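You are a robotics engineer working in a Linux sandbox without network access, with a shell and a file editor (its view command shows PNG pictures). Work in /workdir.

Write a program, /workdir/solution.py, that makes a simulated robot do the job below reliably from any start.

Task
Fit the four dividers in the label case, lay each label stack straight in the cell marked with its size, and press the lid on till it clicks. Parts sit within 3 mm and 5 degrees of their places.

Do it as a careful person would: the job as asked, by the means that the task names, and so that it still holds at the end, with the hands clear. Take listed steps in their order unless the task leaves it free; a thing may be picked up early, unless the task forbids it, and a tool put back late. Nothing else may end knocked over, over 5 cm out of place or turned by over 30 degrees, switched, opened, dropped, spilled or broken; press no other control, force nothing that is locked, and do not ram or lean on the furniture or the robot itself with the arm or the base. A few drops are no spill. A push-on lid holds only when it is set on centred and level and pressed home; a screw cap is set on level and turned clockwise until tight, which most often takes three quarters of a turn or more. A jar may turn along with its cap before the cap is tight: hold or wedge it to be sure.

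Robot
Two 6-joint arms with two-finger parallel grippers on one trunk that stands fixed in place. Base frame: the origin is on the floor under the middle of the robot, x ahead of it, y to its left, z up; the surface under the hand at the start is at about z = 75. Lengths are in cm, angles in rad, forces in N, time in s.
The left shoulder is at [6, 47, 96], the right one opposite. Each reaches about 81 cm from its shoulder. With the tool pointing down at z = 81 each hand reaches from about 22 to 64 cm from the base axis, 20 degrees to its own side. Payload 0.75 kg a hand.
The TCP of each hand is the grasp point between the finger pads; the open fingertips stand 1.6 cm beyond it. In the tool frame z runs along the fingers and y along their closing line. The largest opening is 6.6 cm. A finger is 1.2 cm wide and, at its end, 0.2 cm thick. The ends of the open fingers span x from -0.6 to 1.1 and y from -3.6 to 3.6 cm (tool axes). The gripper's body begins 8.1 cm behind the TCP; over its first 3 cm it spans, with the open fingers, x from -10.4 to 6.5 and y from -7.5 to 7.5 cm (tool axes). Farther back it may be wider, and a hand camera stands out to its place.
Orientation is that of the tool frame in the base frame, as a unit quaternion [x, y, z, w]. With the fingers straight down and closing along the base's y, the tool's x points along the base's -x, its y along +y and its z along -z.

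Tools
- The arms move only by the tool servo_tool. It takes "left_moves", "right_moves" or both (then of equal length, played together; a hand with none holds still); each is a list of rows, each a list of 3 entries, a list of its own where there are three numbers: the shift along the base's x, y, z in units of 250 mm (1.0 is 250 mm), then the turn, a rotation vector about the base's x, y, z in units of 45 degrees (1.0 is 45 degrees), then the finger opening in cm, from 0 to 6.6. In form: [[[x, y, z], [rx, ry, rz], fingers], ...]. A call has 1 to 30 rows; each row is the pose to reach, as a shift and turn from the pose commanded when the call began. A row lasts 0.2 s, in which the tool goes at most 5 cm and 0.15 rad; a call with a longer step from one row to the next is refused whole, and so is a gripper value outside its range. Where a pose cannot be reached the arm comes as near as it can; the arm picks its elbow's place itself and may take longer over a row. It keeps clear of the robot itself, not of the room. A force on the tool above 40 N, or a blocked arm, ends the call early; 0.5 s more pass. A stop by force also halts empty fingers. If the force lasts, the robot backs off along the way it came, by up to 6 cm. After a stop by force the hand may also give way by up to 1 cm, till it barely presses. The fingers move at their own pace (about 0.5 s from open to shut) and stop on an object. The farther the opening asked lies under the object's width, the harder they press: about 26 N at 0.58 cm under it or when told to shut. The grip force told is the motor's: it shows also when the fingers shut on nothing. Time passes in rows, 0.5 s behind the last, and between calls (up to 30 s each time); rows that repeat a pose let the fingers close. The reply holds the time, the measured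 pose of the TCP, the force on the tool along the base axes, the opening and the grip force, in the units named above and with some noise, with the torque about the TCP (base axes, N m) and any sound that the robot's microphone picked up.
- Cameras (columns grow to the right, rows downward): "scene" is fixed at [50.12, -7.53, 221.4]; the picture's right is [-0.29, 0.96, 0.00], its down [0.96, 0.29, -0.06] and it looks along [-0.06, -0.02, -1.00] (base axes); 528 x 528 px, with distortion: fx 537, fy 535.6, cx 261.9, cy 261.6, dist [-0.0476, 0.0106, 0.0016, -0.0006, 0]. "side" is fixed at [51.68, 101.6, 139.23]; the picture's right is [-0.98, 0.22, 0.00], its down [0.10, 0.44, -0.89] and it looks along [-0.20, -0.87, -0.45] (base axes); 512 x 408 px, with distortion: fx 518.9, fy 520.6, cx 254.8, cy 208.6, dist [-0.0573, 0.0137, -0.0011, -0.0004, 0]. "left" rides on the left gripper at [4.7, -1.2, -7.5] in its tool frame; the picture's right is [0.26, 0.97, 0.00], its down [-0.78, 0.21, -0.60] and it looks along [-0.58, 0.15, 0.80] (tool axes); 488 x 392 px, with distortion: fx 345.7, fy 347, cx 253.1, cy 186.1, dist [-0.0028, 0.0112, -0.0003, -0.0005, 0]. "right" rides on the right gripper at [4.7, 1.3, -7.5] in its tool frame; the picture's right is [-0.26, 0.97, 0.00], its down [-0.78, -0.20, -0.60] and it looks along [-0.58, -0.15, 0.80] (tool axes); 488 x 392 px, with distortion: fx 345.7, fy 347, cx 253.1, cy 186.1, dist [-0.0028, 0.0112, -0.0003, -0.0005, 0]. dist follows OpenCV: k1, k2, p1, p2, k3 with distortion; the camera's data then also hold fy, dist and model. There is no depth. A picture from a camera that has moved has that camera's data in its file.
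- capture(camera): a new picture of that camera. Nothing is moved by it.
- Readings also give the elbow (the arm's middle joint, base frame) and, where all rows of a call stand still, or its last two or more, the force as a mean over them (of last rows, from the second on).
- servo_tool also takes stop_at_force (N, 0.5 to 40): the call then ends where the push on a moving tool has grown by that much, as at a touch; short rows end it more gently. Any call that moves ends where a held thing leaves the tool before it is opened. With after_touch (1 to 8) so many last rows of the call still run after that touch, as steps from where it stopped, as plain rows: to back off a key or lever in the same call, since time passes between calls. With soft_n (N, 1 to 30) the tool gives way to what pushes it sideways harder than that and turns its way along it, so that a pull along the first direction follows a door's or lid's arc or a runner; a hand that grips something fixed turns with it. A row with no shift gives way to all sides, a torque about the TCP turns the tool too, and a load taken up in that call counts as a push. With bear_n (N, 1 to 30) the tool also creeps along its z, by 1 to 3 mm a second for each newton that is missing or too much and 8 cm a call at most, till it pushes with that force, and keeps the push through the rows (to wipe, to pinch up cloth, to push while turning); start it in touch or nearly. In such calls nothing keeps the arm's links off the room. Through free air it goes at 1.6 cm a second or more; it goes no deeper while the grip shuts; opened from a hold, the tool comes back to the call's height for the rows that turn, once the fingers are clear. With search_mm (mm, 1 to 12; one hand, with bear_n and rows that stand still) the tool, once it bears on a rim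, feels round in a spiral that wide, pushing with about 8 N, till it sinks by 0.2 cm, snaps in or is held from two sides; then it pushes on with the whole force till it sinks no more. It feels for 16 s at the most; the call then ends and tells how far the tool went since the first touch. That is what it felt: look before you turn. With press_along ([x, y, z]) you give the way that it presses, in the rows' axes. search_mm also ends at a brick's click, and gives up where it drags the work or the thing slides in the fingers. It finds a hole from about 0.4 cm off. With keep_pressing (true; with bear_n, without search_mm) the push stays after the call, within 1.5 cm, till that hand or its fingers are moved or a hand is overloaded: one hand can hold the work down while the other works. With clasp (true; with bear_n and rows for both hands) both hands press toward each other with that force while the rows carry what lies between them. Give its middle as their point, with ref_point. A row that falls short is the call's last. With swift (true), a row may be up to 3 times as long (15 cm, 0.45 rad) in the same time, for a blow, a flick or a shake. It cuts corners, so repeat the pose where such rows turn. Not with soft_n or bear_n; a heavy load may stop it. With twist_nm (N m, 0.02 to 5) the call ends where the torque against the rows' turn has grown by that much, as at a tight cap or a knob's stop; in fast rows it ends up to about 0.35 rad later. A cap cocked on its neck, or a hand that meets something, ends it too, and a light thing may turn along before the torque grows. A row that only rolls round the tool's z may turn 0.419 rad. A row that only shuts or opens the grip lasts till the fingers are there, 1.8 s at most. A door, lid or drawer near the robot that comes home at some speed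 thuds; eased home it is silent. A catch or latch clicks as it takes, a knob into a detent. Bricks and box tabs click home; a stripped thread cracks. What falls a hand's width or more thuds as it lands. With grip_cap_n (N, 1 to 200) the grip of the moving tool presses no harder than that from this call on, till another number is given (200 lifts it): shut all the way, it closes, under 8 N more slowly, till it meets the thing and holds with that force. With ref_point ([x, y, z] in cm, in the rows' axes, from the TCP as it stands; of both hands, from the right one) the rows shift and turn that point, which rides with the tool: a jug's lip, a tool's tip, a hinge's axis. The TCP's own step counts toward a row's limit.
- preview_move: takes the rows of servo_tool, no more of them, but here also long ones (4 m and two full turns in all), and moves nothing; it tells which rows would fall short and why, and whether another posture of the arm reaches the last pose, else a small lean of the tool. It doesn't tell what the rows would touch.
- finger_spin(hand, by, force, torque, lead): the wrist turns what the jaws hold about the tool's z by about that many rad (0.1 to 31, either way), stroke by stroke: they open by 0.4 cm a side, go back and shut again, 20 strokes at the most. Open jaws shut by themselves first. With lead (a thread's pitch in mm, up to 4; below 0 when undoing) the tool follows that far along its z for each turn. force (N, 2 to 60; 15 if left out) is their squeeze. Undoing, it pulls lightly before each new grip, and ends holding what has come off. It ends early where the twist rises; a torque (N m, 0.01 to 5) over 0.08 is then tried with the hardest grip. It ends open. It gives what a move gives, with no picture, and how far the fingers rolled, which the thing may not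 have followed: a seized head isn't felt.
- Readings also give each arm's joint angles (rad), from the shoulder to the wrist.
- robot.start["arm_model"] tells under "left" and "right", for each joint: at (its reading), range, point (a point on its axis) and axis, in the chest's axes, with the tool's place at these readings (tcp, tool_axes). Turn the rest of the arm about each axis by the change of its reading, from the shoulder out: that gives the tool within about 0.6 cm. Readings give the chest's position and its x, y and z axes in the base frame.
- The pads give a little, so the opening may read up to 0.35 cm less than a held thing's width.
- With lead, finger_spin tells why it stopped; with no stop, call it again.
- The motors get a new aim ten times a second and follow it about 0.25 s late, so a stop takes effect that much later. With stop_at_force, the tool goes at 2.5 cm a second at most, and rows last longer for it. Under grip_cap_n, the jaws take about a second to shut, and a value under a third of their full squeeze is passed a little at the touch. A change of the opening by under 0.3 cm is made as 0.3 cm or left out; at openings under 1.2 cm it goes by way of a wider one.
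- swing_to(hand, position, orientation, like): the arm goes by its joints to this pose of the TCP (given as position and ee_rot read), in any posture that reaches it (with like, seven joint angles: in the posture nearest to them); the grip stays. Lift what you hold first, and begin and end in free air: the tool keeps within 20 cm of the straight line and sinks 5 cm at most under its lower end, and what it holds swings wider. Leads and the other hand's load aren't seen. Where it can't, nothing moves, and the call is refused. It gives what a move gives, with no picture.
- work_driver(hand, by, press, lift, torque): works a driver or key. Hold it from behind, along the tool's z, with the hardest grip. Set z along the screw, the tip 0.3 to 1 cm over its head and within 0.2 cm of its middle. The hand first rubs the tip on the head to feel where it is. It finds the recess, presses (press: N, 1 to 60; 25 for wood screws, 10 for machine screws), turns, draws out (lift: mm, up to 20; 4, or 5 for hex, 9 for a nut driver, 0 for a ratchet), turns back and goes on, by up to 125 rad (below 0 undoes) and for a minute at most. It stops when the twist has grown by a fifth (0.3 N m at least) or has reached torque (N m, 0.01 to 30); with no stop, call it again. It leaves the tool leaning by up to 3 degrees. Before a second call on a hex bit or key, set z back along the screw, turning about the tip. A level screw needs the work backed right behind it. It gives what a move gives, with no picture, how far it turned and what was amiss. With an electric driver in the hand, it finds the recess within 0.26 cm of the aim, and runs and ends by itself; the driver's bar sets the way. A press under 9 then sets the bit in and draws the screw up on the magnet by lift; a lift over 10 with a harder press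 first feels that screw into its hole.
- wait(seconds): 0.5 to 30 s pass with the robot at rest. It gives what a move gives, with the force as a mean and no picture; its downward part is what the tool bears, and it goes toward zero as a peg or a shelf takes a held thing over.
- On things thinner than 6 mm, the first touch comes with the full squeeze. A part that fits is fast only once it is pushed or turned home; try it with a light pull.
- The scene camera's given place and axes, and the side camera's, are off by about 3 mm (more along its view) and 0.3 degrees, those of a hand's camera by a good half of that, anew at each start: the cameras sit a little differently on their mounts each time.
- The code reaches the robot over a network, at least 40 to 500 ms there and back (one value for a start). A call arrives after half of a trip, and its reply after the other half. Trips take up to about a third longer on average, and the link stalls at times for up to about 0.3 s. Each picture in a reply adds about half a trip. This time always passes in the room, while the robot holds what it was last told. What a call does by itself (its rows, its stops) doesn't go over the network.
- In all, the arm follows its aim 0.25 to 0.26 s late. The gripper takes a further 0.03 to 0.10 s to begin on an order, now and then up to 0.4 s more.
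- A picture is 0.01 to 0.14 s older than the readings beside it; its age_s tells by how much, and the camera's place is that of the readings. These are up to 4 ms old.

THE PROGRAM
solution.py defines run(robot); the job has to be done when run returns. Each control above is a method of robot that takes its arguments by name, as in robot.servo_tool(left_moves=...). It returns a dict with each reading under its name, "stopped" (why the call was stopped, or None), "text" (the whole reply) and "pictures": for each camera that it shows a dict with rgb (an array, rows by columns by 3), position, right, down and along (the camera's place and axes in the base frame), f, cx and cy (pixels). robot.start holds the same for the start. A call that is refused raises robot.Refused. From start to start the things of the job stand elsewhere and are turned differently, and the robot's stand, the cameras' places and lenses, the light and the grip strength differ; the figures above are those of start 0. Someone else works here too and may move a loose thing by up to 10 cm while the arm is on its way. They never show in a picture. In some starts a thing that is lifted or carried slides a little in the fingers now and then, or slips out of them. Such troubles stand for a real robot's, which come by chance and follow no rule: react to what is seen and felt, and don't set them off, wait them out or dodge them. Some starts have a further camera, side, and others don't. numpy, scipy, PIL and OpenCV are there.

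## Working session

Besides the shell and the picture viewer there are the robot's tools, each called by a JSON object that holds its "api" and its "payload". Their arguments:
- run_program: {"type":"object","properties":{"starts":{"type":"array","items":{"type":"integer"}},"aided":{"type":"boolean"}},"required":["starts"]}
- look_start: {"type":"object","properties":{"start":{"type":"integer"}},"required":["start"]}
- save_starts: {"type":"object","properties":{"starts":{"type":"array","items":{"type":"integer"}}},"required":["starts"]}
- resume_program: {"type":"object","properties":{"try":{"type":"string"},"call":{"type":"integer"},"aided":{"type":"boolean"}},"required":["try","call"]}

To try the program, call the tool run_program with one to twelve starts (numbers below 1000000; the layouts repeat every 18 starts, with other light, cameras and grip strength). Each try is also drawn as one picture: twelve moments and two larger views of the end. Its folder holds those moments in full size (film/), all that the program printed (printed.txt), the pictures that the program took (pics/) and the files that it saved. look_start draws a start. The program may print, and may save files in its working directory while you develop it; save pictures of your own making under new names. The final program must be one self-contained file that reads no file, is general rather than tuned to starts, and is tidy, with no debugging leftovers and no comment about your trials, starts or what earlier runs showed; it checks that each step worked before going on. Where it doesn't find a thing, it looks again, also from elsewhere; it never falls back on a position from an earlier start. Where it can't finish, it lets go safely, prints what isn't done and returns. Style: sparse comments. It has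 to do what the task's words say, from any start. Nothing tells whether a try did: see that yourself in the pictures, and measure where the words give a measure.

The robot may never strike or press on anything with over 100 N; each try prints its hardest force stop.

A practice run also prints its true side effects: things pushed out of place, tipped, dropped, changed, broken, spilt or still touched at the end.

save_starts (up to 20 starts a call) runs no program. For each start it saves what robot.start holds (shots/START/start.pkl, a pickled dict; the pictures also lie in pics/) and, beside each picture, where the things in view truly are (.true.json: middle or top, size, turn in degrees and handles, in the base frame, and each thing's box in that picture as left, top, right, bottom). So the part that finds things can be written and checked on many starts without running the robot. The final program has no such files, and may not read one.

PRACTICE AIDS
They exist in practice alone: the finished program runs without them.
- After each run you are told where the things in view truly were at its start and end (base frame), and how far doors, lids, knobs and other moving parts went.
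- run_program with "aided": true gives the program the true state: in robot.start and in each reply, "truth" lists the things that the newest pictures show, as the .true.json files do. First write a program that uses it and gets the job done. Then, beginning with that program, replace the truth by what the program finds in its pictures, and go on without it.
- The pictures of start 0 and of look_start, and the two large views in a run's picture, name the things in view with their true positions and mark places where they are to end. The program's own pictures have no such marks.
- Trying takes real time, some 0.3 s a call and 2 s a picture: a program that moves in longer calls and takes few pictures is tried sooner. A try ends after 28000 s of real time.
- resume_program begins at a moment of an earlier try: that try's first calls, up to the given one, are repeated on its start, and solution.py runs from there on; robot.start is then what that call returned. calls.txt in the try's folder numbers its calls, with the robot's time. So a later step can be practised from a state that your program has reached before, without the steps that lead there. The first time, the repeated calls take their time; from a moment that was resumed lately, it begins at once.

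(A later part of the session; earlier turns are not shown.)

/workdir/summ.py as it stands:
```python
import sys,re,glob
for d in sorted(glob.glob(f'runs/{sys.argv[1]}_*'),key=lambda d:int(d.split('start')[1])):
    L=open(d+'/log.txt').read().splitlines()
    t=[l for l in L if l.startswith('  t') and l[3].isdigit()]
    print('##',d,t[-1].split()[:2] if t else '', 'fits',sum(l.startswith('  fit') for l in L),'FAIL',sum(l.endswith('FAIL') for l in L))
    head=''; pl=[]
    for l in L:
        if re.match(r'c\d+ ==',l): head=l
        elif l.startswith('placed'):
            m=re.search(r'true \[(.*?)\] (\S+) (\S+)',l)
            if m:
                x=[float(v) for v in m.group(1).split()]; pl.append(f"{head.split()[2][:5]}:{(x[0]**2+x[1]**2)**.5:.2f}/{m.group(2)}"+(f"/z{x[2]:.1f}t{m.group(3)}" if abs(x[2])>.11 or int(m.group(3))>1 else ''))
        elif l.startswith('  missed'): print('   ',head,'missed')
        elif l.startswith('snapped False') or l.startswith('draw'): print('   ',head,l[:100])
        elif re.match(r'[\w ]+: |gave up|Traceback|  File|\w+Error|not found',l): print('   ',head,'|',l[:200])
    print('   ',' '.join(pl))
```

{"api": "run_program", "payload": {"starts": [3000,3001,3002,3003,3004,3005,3006,3007,3008], "aided": true}}

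```text
start 3000: the program ran to its end; ended at 588 s after 456 calls; force stops 0; side effects: none; picture: runs/028_start3000/film.png
truly, at the start (base frame, cm): label case middle [41.6, -11.7, 76.5], turned -88.0 degrees; long divider middle [39.5, -27.2, 76.4], turned 1.0 degrees; short divider middle [39.6, -30.7, 76.4], turned 1.0 degrees; long divider middle [39.6, -34.2, 76.4], turned 1.0 degrees; short divider middle [39.6, -37.7, 76.4], turned 1.0 degrees; label stack middle [40.4, 4.9, 76.5], turned -85.0 degrees; label stack middle [34.1, 21.1, 76.5], turned -92.0 degrees; label stack middle [46.4, 13.3, 76.5], turned -91.0 degrees; label stack middle [34.3, 5.0, 76.5], turned -96.0 degrees; label stack middle [46.3, 21.5, 76.5], turned -82.0 degrees; label stack middle [46.5, 5.0, 76.5], turned -93.0 degrees; label stack middle [40.2, 21.2, 76.5], turned -83.0 degrees; label stack middle [34.2, 12.9, 76.5], turned -85.0 degrees; label stack middle [40.3, 13.1, 76.5], turned -89.0 degrees; case lid middle [39.8, -51.3, 77.0], turned -89.0 degrees; label stack tray middle [40.3, 13.1, 75.6], turned -89.0 degrees
truly, at the end (base frame, cm): label case middle [41.6, -11.3, 76.5], turned -90.0 degrees; long divider middle [44.2, -11.3, 76.4], turned -90.0 degrees; short divider middle [41.6, -8.2, 76.4], turned 0.0 degrees; long divider middle [39.1, -11.3, 76.4], turned -90.0 degrees; short divider middle [41.6, -14.3, 76.4], turned 0.0 degrees; label stack middle [46.6, -5.2, 76.5], turned -90.0 degrees; label stack middle [46.7, -11.3, 76.5], turned -90.0 degrees; label stack middle [46.4, -17.4, 76.5], turned -87.0 degrees; label stack middle [41.4, -5.1, 76.5], turned -91.0 degrees; label stack middle [41.4, -11.2, 76.5], turned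 -90.0 degrees; label stack middle [41.4, -17.4, 76.5], turned -90.0 degrees; label stack middle [36.4, -5.2, 76.5], turned -90.0 degrees; label stack middle [36.4, -11.3, 76.5], turned -90.0 degrees; label stack middle [36.3, -17.4, 76.5], turned -90.0 degrees; case lid middle [41.6, -11.3, 79.0], turned -90.0 degrees; label stack tray middle [40.3, 13.1, 75.6], turned -89.0 degrees

start 3001: the program ran to its end; ended at 593 s after 435 calls; force stops 0; side effects: none; picture: runs/028_start3001/film.png
truly, at the start (base frame, cm): label case middle [37.9, -6.8, 76.5], turned -96.0 degrees; long divider middle [37.6, -23.1, 76.4], turned 2.0 degrees; short divider middle [37.7, -26.6, 76.4], turned 2.0 degrees; long divider middle [37.8, -30.1, 76.4], turned 2.0 degrees; short divider middle [37.9, -33.5, 76.4], turned 2.0 degrees; label stack middle [37.2, 11.7, 76.5], turned -85.0 degrees; label stack middle [30.9, 28.0, 76.5], turned -92.0 degrees; label stack middle [43.2, 20.2, 76.5], turned -91.0 degrees; label stack middle [31.1, 11.8, 76.5], turned -96.0 degrees; label stack middle [43.1, 28.3, 76.5], turned -82.0 degrees; label stack middle [43.3, 11.9, 76.5], turned -93.0 degrees; label stack middle [37.0, 28.1, 76.5], turned -83.0 degrees; label stack middle [31.0, 19.7, 76.5], turned -84.0 degrees; label stack middle [37.1, 20.0, 76.5], turned -89.0 degrees; case lid middle [38.4, -47.1, 77.0], turned -88.0 degrees; label stack tray middle [37.1, 20.0, 75.6], turned -89.0 degrees
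truly, at the end (base frame, cm): label case middle [39.9, -6.6, 76.5], turned -97.0 degrees; long divider middle [42.4, -6.9, 76.4], turned -97.0 degrees; short divider middle [40.2, -3.6, 76.4], turned -7.0 degrees; long divider middle [37.3, -6.3, 76.4], turned -97.0 degrees; short divider middle [39.5, -9.6, 76.4], turned -7.0 degrees; label stack middle [45.6, -1.1, 76.5], turned -97.0 degrees; label stack middle [44.8, -7.1, 76.5], turned -97.0 degrees; label stack middle [44.1, -13.3, 76.5], turned -97.0 degrees; label stack middle [40.6, -0.6, 76.5], turned -97.0 degrees; label stack middle [39.9, -6.6, 76.5], turned -97.0 degrees; label stack middle [39.0, -12.5, 76.5], turned -97.0 degrees; label stack middle [35.4, 0.1, 76.5], turned -97.0 degrees; label stack middle [34.7, -6.0, 76.5], turned -97.0 degrees; label stack middle [34.0, -12.1, 76.5], turned -97.0 degrees; case lid middle [39.9, -6.6, 79.0], turned -97.0 degrees; label stack tray middle [37.1, 20.0, 75.6], turned -89.0 degrees

start 3002: the program ran to its end; ended at 683 s after 516 calls; force stops 0; side effects: none; picture: runs/028_start3002/film.png
truly, at the start (base frame, cm): label case middle [52.0, -10.1, 76.5], turned -88.0 degrees; long divider middle [47.4, -27.3, 76.4], turned 5.0 degrees; short divider middle [47.7, -30.8, 76.4], turned 5.0 degrees; long divider middle [48.0, -34.3, 76.4], turned 5.0 degrees; short divider middle [48.3, -37.8, 76.4], turned 5.0 degrees; label stack middle [47.9, 6.3, 76.5], turned -89.0 degrees; label stack middle [42.9, 23.0, 76.5], turned -97.0 degrees; label stack middle [54.6, 14.3, 76.5], turned -95.0 degrees; label stack middle [41.8, 6.9, 76.5], turned -100.0 degrees; label stack middle [55.1, 22.4, 76.5], turned -87.0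 degrees; label stack middle [54.0, 6.0, 76.5], turned -97.0 degrees; label stack middle [49.0, 22.6, 76.5], turned -87.0 degrees; label stack middle [42.4, 14.8, 76.5], turned -89.0 degrees; label stack middle [48.5, 14.6, 76.5], turned -94.0 degrees; case lid middle [49.5, -51.3, 77.0], turned -85.0 degrees; label stack tray middle [48.5, 14.5, 75.6], turned -94.0 degrees
truly, at the end (base frame, cm): label case middle [48.0, -10.5, 76.5], turned -90.0 degrees; long divider middle [50.5, -10.5, 76.4], turned -90.0 degrees; short divider middle [48.0, -7.5, 76.4], turned 0.0 degrees; long divider middle [45.4, -10.5, 76.4], turned -90.0 degrees; short divider middle [48.0, -13.5, 76.4], turned 0.0 degrees; label stack middle [53.1, -4.4, 76.5], turned -90.0 degrees; label stack middle [53.0, -10.4, 76.5], turned -90.0 degrees; label stack middle [53.1, -16.6, 76.5], turned -90.0 degrees; label stack middle [48.0, -4.4, 76.5], turned -91.0 degrees; label stack middle [47.9, -10.5, 76.5], turned -90.0 degrees; label stack middle [48.0, -16.5, 76.5], turned -90.0 degrees; label stack middle [42.9, -4.4, 76.5], turned -90.0 degrees; label stack middle [42.8, -10.5, 76.5], turned -90.0 degrees; label stack middle [43.0, -16.7, 76.5], turned -90.0 degrees; case lid middle [48.0, -10.5, 79.0], turned -90.0 degrees

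start 3003: the program ran to its end; ended at 527 s after 383 calls; force stops 0; side effects: none; picture: runs/028_start3003/film.png
truly, at the start (base frame, cm): label case middle [32.2, -1.0, 76.5], turned -91.0 degrees; long divider middle [35.4, -16.1, 76.4], turned 2.0 degrees; short divider middle [35.5, -19.6, 76.4], turned 2.0 degrees; long divider middle [35.6, -23.1, 76.4], turned 2.0 degrees; short divider middle [35.7, -26.6, 76.4], turned 2.0 degrees; label stack middle [33.7, 15.6, 76.5], turned -81.0 degrees; label stack middle [26.3, 31.4, 76.5], turned -88.0 degrees; label stack middle [39.1, 24.5, 76.5], turned -87.0 degrees; label stack middle [27.6, 15.3, 76.5], turned -92.0 degrees; label stack middle [38.5, 32.6, 76.5], turned -78.0 degrees; label stack middle [39.8, 16.2, 76.5], turned -89.0 degrees; label stack middle [32.4, 31.9, 76.5], turned -79.0 degrees; label stack middle [27.0, 23.2, 76.5], turned -81.0 degrees; label stack middle [33.1, 23.9, 76.5], turned -85.0 degrees; case lid middle [36.0, -40.2, 77.0], turned -88.0 degrees; pink rag middle [52.0, 0.7, 75.2], its own corners [[48.3, 5.8, 75.0], [47.9, -4.4, 75.1], [51.8, -6.4, 75.4], [58.6, 5.8, 75.4]], 75% lying open
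truly, at the end (base frame, cm): label case middle [34.5, -0.8, 76.5], turned -91.0 degrees; long divider middle [37.1, -0.9, 76.4], turned -91.0 degrees; short divider middle [34.6, 2.3, 76.4], turned -1.0 degrees; long divider middle [32.0, -0.7, 76.4], turned -91.0 degrees; short divider middle [34.5, -3.9, 76.4], turned -1.0 degrees; label stack middle [39.7, 5.1, 76.5], turned -92.0 degrees; label stack middle [39.5, -0.9, 76.5], turned -91.0 degrees; label stack middle [39.4, -7.0, 76.5], turned -91.0 degrees; label stack middle [34.6, 5.3, 76.5], turned -91.0 degrees; label stack middle [34.5, -0.8, 76.5], turned -92.0 degrees; label stack middle [34.2, -7.0, 76.5], turned -92.0 degrees; label stack middle [29.5, 5.4, 76.5], turned -92.0 degrees; label stack middle [29.4, -0.7, 76.5], turned -92.0 degrees; label stack middle [29.1, -6.8, 76.5], turned -92.0 degrees; case lid middle [34.5, -0.8, 79.0], turned -91.0 degrees; label stack tray middle [33.1, 23.8, 75.6], turned -85.0 degrees

start 3004: the program ran to its end; ended at 915 s after 542 calls; force stops 0; side effects: none; picture: runs/028_start3004/film.png
truly, at the start (base frame, cm): label case middle [53.3, -11.3, 76.5], turned -91.0 degrees; long divider middle [52.7, -26.2, 76.4], turned 0.0 degrees; short divider middle [52.7, -29.7, 76.4], turned 0.0 degrees; long divider middle [52.7, -33.2, 76.4], turned 0.0 degrees; short divider middle [52.7, -36.7, 76.4], turned 0.0 degrees; label stack middle [55.1, 6.1, 76.5], turned -90.0 degrees; label stack middle [50.4, 22.9, 76.5], turned -98.0 degrees; label stack middle [61.9, 14.0, 76.5], turned -96.0 degrees; label stack middle [49.0, 6.8, 76.5], turned -101.0 degrees; label stack middle [62.5, 22.0, 76.5], turned -88.0 degrees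; label stack middle [61.2, 5.6, 76.5], turned -98.0 degrees; label stack middle [56.4, 22.4, 76.5], turned -88.0 degrees; label stack middle [49.7, 14.6, 76.5], turned -90.0 degrees; label stack middle [55.8, 14.3, 76.5], turned -95.0 degrees; case lid middle [52.7, -50.3, 77.0], turned -90.0 degrees; label stack tray middle [55.8, 14.3, 75.6], turned -95.0 degrees
truly, at the end (base frame, cm): label case middle [48.5, -11.3, 76.5], turned -94.0 degrees; long divider middle [51.1, -11.5, 76.4], turned -94.0 degrees; short divider middle [48.8, -8.3, 76.4], turned -4.0 degrees; long divider middle [46.0, -11.2, 76.4], turned -94.0 degrees; short divider middle [48.3, -14.4, 76.4], turned -4.0 degrees; label stack middle [54.0, -5.5, 76.5], turned -94.0 degrees; label stack middle [53.5, -11.7, 76.5], turned -94.0 degrees; label stack middle [53.1, -17.8, 76.5], turned -94.0 degrees; label stack middle [48.8, -5.2, 76.5], turned -94.0 degrees; label stack middle [48.4, -11.4, 76.5], turned -94.0 degrees; label stack middle [48.1, -17.4, 76.5], turned -93.0 degrees; label stack middle [43.8, -4.9, 76.5], turned -94.0 degrees; label stack middle [43.5, -11.0, 76.5], turned -94.0 degrees; label stack middle [43.0, -17.2, 76.5], turned -94.0 degrees; case lid middle [48.5, -11.3, 79.0], turned -94.0 degrees

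start 3005: the program ran to its end; ended at 571 s after 439 calls; force stops 0; side effects: none; picture: runs/028_start3005/film.png
truly, at the start (base frame, cm): label case middle [45.5, -21.4, 76.5], turned -93.0 degrees; long divider middle [46.3, -38.2, 76.4], turned -7.0 degrees; short divider middle [45.8, -41.7, 76.4], turned -7.0 degrees; long divider middle [45.4, -45.2, 76.4], turned -7.0 degrees; short divider middle [44.9, -48.7, 76.4], turned -7.0 degrees; label stack middle [44.0, -3.4, 76.5], turned -89.0 degrees; label stack middle [38.9, 13.2, 76.5], turned -97.0 degrees; label stack middle [50.6, 4.6, 76.5], turned -95.0 degrees; label stack middle [37.9, -2.9, 76.5], turned -100.0 degrees; label stack middle [51.1, 12.7, 76.5], turned -87.0 degrees; label stack middle [50.1, -3.8, 76.5], turned -97.0 degrees; label stack middle [45.0, 12.9, 76.5], turned -87.0 degrees; label stack middle [38.4, 5.0, 76.5], turned -89.0 degrees; label stack middle [44.5, 4.8, 76.5], turned -94.0 degrees; case lid middle [43.2, -62.2, 77.0], turned -97.0 degrees; label stack tray middle [44.5, 4.8, 75.6], turned -94.0 degrees
truly, at the end (base frame, cm): label case middle [43.8, -21.5, 76.5], turned -95.0 degrees; long divider middle [46.3, -21.7, 76.4], turned -95.0 degrees; short divider middle [44.1, -18.4, 76.4], turned -6.0 degrees; long divider middle [41.3, -21.2, 76.4], turned -95.0 degrees; short divider middle [43.5, -24.5, 76.4], turned -5.0 degrees; label stack middle [49.4, -15.9, 76.5], turned -96.0 degrees; label stack middle [48.8, -21.9, 76.5], turned -96.0 degrees; label stack middle [48.3, -28.0, 76.5], turned -95.0 degrees; label stack middle [44.3, -15.4, 76.5], turned -96.0 degrees; label stack middle [43.8, -21.4, 76.5], turned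 -96.0 degrees; label stack middle [43.2, -27.5, 76.5], turned -95.0 degrees; label stack middle [39.4, -14.9, 76.5], turned -96.0 degrees; label stack middle [38.7, -21.0, 76.5], turned -96.0 degrees; label stack middle [38.2, -27.1, 76.5], turned -96.0 degrees; case lid middle [43.8, -21.5, 79.0], turned -95.0 degrees; label stack tray middle [44.5, 4.8, 75.6], turned -94.0 degrees

start 3006: the program ran to its end; ended at 591 s after 462 calls; force stops 0; side effects: none; picture: runs/028_start3006/film.png
truly, at the start (base frame, cm): label case middle [46.7, -11.6, 76.5], turned -89.0 degrees; long divider middle [42.6, -27.8, 76.4], turned 2.0 degrees; short divider middle [42.7, -31.3, 76.4], turned 2.0 degrees; long divider middle [42.8, -34.8, 76.4], turned 2.0 degrees; short divider middle [42.9, -38.3, 76.4], turned 2.0 degrees; label stack middle [43.8, 6.3, 76.5], turned -86.0 degrees; label stack middle [37.7, 22.6, 76.5], turned -93.0 degrees; label stack middle [49.9, 14.7, 76.5], turned -92.0 degrees; label stack middle [37.7, 6.4, 76.5], turned -96.0 degrees; label stack middle [49.9, 22.8, 76.5], turned -83.0 degrees; label stack middle [49.9, 6.3, 76.5], turned -94.0 degrees; label stack middle [43.8, 22.6, 76.5], turned -83.0 degrees; label stack middle [37.7, 14.3, 76.5], turned -85.0 degrees; label stack middle [43.8, 14.5, 76.5], turned -90.0 degrees; case lid middle [43.4, -51.9, 77.0], turned -88.0 degrees; label stack tray middle [43.8, 14.5, 75.6], turned -90.0 degrees
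truly, at the end (base frame, cm): label case middle [45.3, -11.4, 76.5], turned -91.0 degrees; long divider middle [47.8, -11.5, 76.4], turned -91.0 degrees; short divider middle [45.3, -8.4, 76.4], turned -1.0 degrees; long divider middle [42.7, -11.4, 76.4], turned -91.0 degrees; short divider middle [45.2, -14.5, 76.4], turned -1.0 degrees; label stack middle [50.3, -5.4, 76.5], turned -92.0 degrees; label stack middle [50.3, -11.6, 76.5], turned -91.0 degrees; label stack middle [50.2, -17.6, 76.5], turned -91.0 degrees; label stack middle [45.3, -5.3, 76.5], turned -91.0 degrees; label stack middle [45.2, -11.4, 76.5], turned -90.0 degrees; label stack middle [45.1, -17.5, 76.5], turned -91.0 degrees; label stack middle [40.2, -5.3, 76.5], turned -91.0 degrees; label stack middle [40.2, -11.4, 76.5], turned -91.0 degrees; label stack middle [40.1, -17.5, 76.5], turned -91.0 degrees; case lid middle [45.3, -11.4, 79.0], turned -91.0 degrees; label stack tray middle [43.8, 14.5, 75.6], turned -90.0 degrees

start 3007: the program ran to its end; ended at 639 s after 453 calls; force stops 0; side effects: none; picture: runs/028_start3007/film.png
truly, at the start (base frame, cm): label case middle [42.0, -5.1, 76.5], turned -89.0 degrees; long divider middle [40.5, -21.4, 76.4], turned -1.0 degrees; short divider middle [40.4, -24.9, 76.4], turned -1.0 degrees; long divider middle [40.4, -28.4, 76.4], turned -1.0 degrees; short divider middle [40.3, -31.9, 76.4], turned -1.0 degrees; label stack middle [37.9, 11.5, 76.5], turned -83.0 degrees; label stack middle [31.1, 27.5, 76.5], turned -90.0 degrees; label stack middle [43.6, 20.2, 76.5], turned -89.0 degrees; label stack middle [31.8, 11.4, 76.5], turned -94.0 degrees; label stack middle [43.3, 28.3, 76.5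], turned -80.0 degrees; label stack middle [44.0, 11.9, 76.5], turned -91.0 degrees; label stack middle [37.2, 27.8, 76.5], turned -81.0 degrees; label stack middle [31.5, 19.3, 76.5], turned -82.0 degrees; label stack middle [37.6, 19.8, 76.5], turned -87.0 degrees; case lid middle [40.1, -45.5, 77.0], turned -91.0 degrees; label stack tray middle [37.6, 19.7, 75.6], turned -87.0 degrees
truly, at the end (base frame, cm): label case middle [40.5, -4.8, 76.5], turned -92.0 degrees; long divider middle [43.1, -4.9, 76.4], turned -92.0 degrees; short divider middle [40.7, -1.7, 76.4], turned -2.0 degrees; long divider middle [38.0, -4.7, 76.4], turned -92.0 degrees; short divider middle [40.5, -7.8, 76.4], turned -2.0 degrees; label stack middle [45.9, 1.2, 76.5], turned -92.0 degrees; label stack middle [45.7, -5.1, 76.5], turned -91.0 degrees; label stack middle [45.5, -11.1, 76.5], turned -92.0 degrees; label stack middle [40.8, 1.3, 76.5], turned -92.0 degrees; label stack middle [40.7, -4.8, 76.5], turned -91.0 degrees; label stack middle [40.5, -10.9, 76.5], turned -91.0 degrees; label stack middle [35.6, 1.5, 76.5], turned -92.0 degrees; label stack middle [35.4, -4.7, 76.5], turned -92.0 degrees; label stack middle [35.3, -10.7, 76.5], turned -92.0 degrees; case lid middle [40.5, -4.8, 79.0], turned -92.0 degrees; label stack tray middle [37.6, 19.7, 75.6], turned -87.0 degrees

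start 3008: the program ran to its end; ended at 383 s after 222 calls; force stops 0; side effects: none; picture: runs/028_start3008/film.png
truly, at the start (base frame, cm): label case middle [36.3, -11.4, 76.5], turned -91.0 degrees; long divider middle [33.3, -27.2, 76.4], turned 4.0 degrees; short divider middle [33.6, -30.7, 76.4], turned 4.0 degrees; long divider middle [33.9, -34.2, 76.4], turned 4.0 degrees; short divider middle [34.1, -37.7, 76.4], turned 4.0 degrees; label stack middle [34.9, 5.5, 76.5], turned -88.0 degrees; label stack middle [29.5, 22.0, 76.5], turned -95.0 degrees; label stack middle [41.4, 13.6, 76.5], turned -94.0 degrees; label stack middle [28.8, 5.9, 76.5], turned -99.0 degrees; label stack middle [41.7, 21.7, 76.5], turned -85.0 degrees; label stack middle [41.0, 5.3, 76.5], turned -96.0 degrees; label stack middle [35.6, 21.8, 76.5], turned -86.0 degrees; label stack middle [29.2, 13.8, 76.5], turned -88.0 degrees; label stack middle [35.3, 13.7, 76.5], turned -93.0 degrees; case lid middle [35.2, -51.3, 77.0], turned -86.0 degrees; label stack tray middle [35.3, 13.7, 75.6], turned -92.0 degrees
truly, at the end (base frame, cm): label case middle [36.9, -16.2, 76.5], turned -88.0 degrees; long divider middle [33.8, -29.1, 76.4], turned 2.0 degrees; short divider middle [33.9, -32.6, 76.4], turned 2.0 degrees; long divider middle [34.1, -36.2, 76.4], turned 2.0 degrees; short divider middle [36.0, -37.8, 76.4], turned 5.0 degrees; label stack middle [34.9, 5.5, 76.5], turned -88.0 degrees; label stack middle [29.5, 22.0, 76.5], turned -95.0 degrees; label stack middle [41.4, 13.6, 76.5], turned -94.0 degrees; label stack middle [28.8, 5.9, 76.5], turned -99.0 degrees; label stack middle [41.7, 21.7, 76.5], turned -85.0 degrees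; label stack middle [41.0, 5.3, 76.5], turned -96.0 degrees; label stack middle [35.6, 21.8, 76.5], turned -86.0 degrees; label stack middle [29.2, 13.8, 76.5], turned -88.0 degrees; label stack middle [35.3, 13.7, 76.5], turned -93.0 degrees; case lid middle [34.6, -53.2, 77.0], turned -88.0 degrees; label stack tray middle [35.3, 13.7, 75.6], turned -92.0 degrees
```

```bash
cd /workdir && export OMP_NUM_THREADS=1 && python summ.py 028 2>&1 | head -150; ls runs/028_start3008; wc -l src/*.py
```

```text
## runs/028_start3000 ['t587', 'c455'] fits 142 FAIL 0
    XL:0.00/-1 S:0.00/-1 5XL:0.10/0 6XL:0.09/0 XXXL:0.01/0 L:0.11/0 M:0.10/0 4XL:0.10/-1 XXL:0.14/0 lid:0.00/0
## runs/028_start3001 ['t593', 'c434'] fits 170 FAIL 24
    c293 == L 0 | L: the L is not where it was
    XL:0.08/0 S:0.12/0 5XL:0.09/0 6XL:0.03/0 XXXL:0.17/0 L:0.04/0 M:0.14/-1 4XL:0.04/0 XXL:0.10/0 lid:0.00/0
## runs/028_start3002 ['t683', 'c515'] fits 184 FAIL 2
    c11 == long divider 0 draw -2.5
    c11 == long divider 0 missed
    XL:0.10/-1 S:0.00/-1 5XL:0.10/0 6XL:0.10/0 XXXL:0.10/0 L:0.00/0 M:0.14/0 4XL:0.10/0 XXL:0.10/0 lid:0.00/0
## runs/028_start3003 ['t527', 'c382'] fits 135 FAIL 3
    XL:0.15/0 S:0.11/0 5XL:0.12/0 6XL:0.02/0 XXXL:0.09/0 L:0.07/1 M:0.12/1 4XL:0.14/0 XXL:0.00/0 lid:0.00/0
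## runs/028_start3004 ['t914', 'c541'] fits 187 FAIL 10
    c11 == long divider 0 draw -3.0
    c223 == S 0 | S: it lies askew
    XL:0.11/0 S:0.31/0 S:0.07/1 5XL:0.06/0 6XL:0.17/0 XXXL:0.03/0 L:0.07/0 M:0.09/0 4XL:0.05/0 XXL:0.10/0 lid:0.00/0
## runs/028_start3005 ['t571', 'c438'] fits 154 FAIL 2
    XL:0.15/0 S:0.13/0 5XL:0.14/0 6XL:0.16/0 XXXL:0.07/0 L:0.05/0 M:0.09/-1 4XL:0.15/-1 XXL:0.00/-1 lid:0.00/0
## runs/028_start3006 ['t591', 'c461'] fits 155 FAIL 7
    c351 == M 0 | M: the M is not where it was
    XL:0.11/0 S:0.11/-1 5XL:0.09/0 6XL:0.11/0 XXXL:0.10/0 L:0.09/0 M:0.01/0 4XL:0.14/0 XXL:0.00/1 lid:0.00/0
## runs/028_start3007 ['t639', 'c452'] fits 155 FAIL 10
    c140 == short divider 0 missed
    c297 == L 0 | L: the L is not where it was
    XL:0.01/0 S:0.02/0 5XL:0.08/0 6XL:0.11/0 XXXL:0.24/1 L:0.04/0 M:0.22/1 4XL:0.07/0 XXL:0.14/1 lid:0.00/0
## runs/028_start3008 ['t383', 'c221'] fits 85 FAIL 27
    c27 == long divider 0 | long divider: the long divider is not where it was
    c29 == long divider 1 | long divider: the long divider is not where it was
    c34 == long divider 2 | long divider: it sticks above its place
    c95 == long divider 3 | long divider: it sticks above its place
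    c135 == long divider 4 missed
    c135 == long divider 4 missed
    c135 == long divider 4 missed
    c135 == long divider 4 missed
    c135 == long divider 4 | long divider: it sticks above its place
    c184 == long divider 5 | long divider: it sticks above its place
    c184 == long divider 5 | gave up on the long divider; not done: long divider, long divider, short divider, short divider, L, M, S, XXXL, XXL, XL, 6XL, 5XL, 4XL, lid
    
calls.txt
film
film.png
fits
job135.pkl
job184.pkl
job2.pkl
job27.pkl
job29.pkl
job34.pkl
job95.pkl
log.txt
pics
printed.txt
solution.py
tape.pkl
  230 src/a_base.py
  162 src/b_see.py
  356 src/c_world.py
  273 src/d_job.py
  424 src/e_steps.py
 1445 total
```

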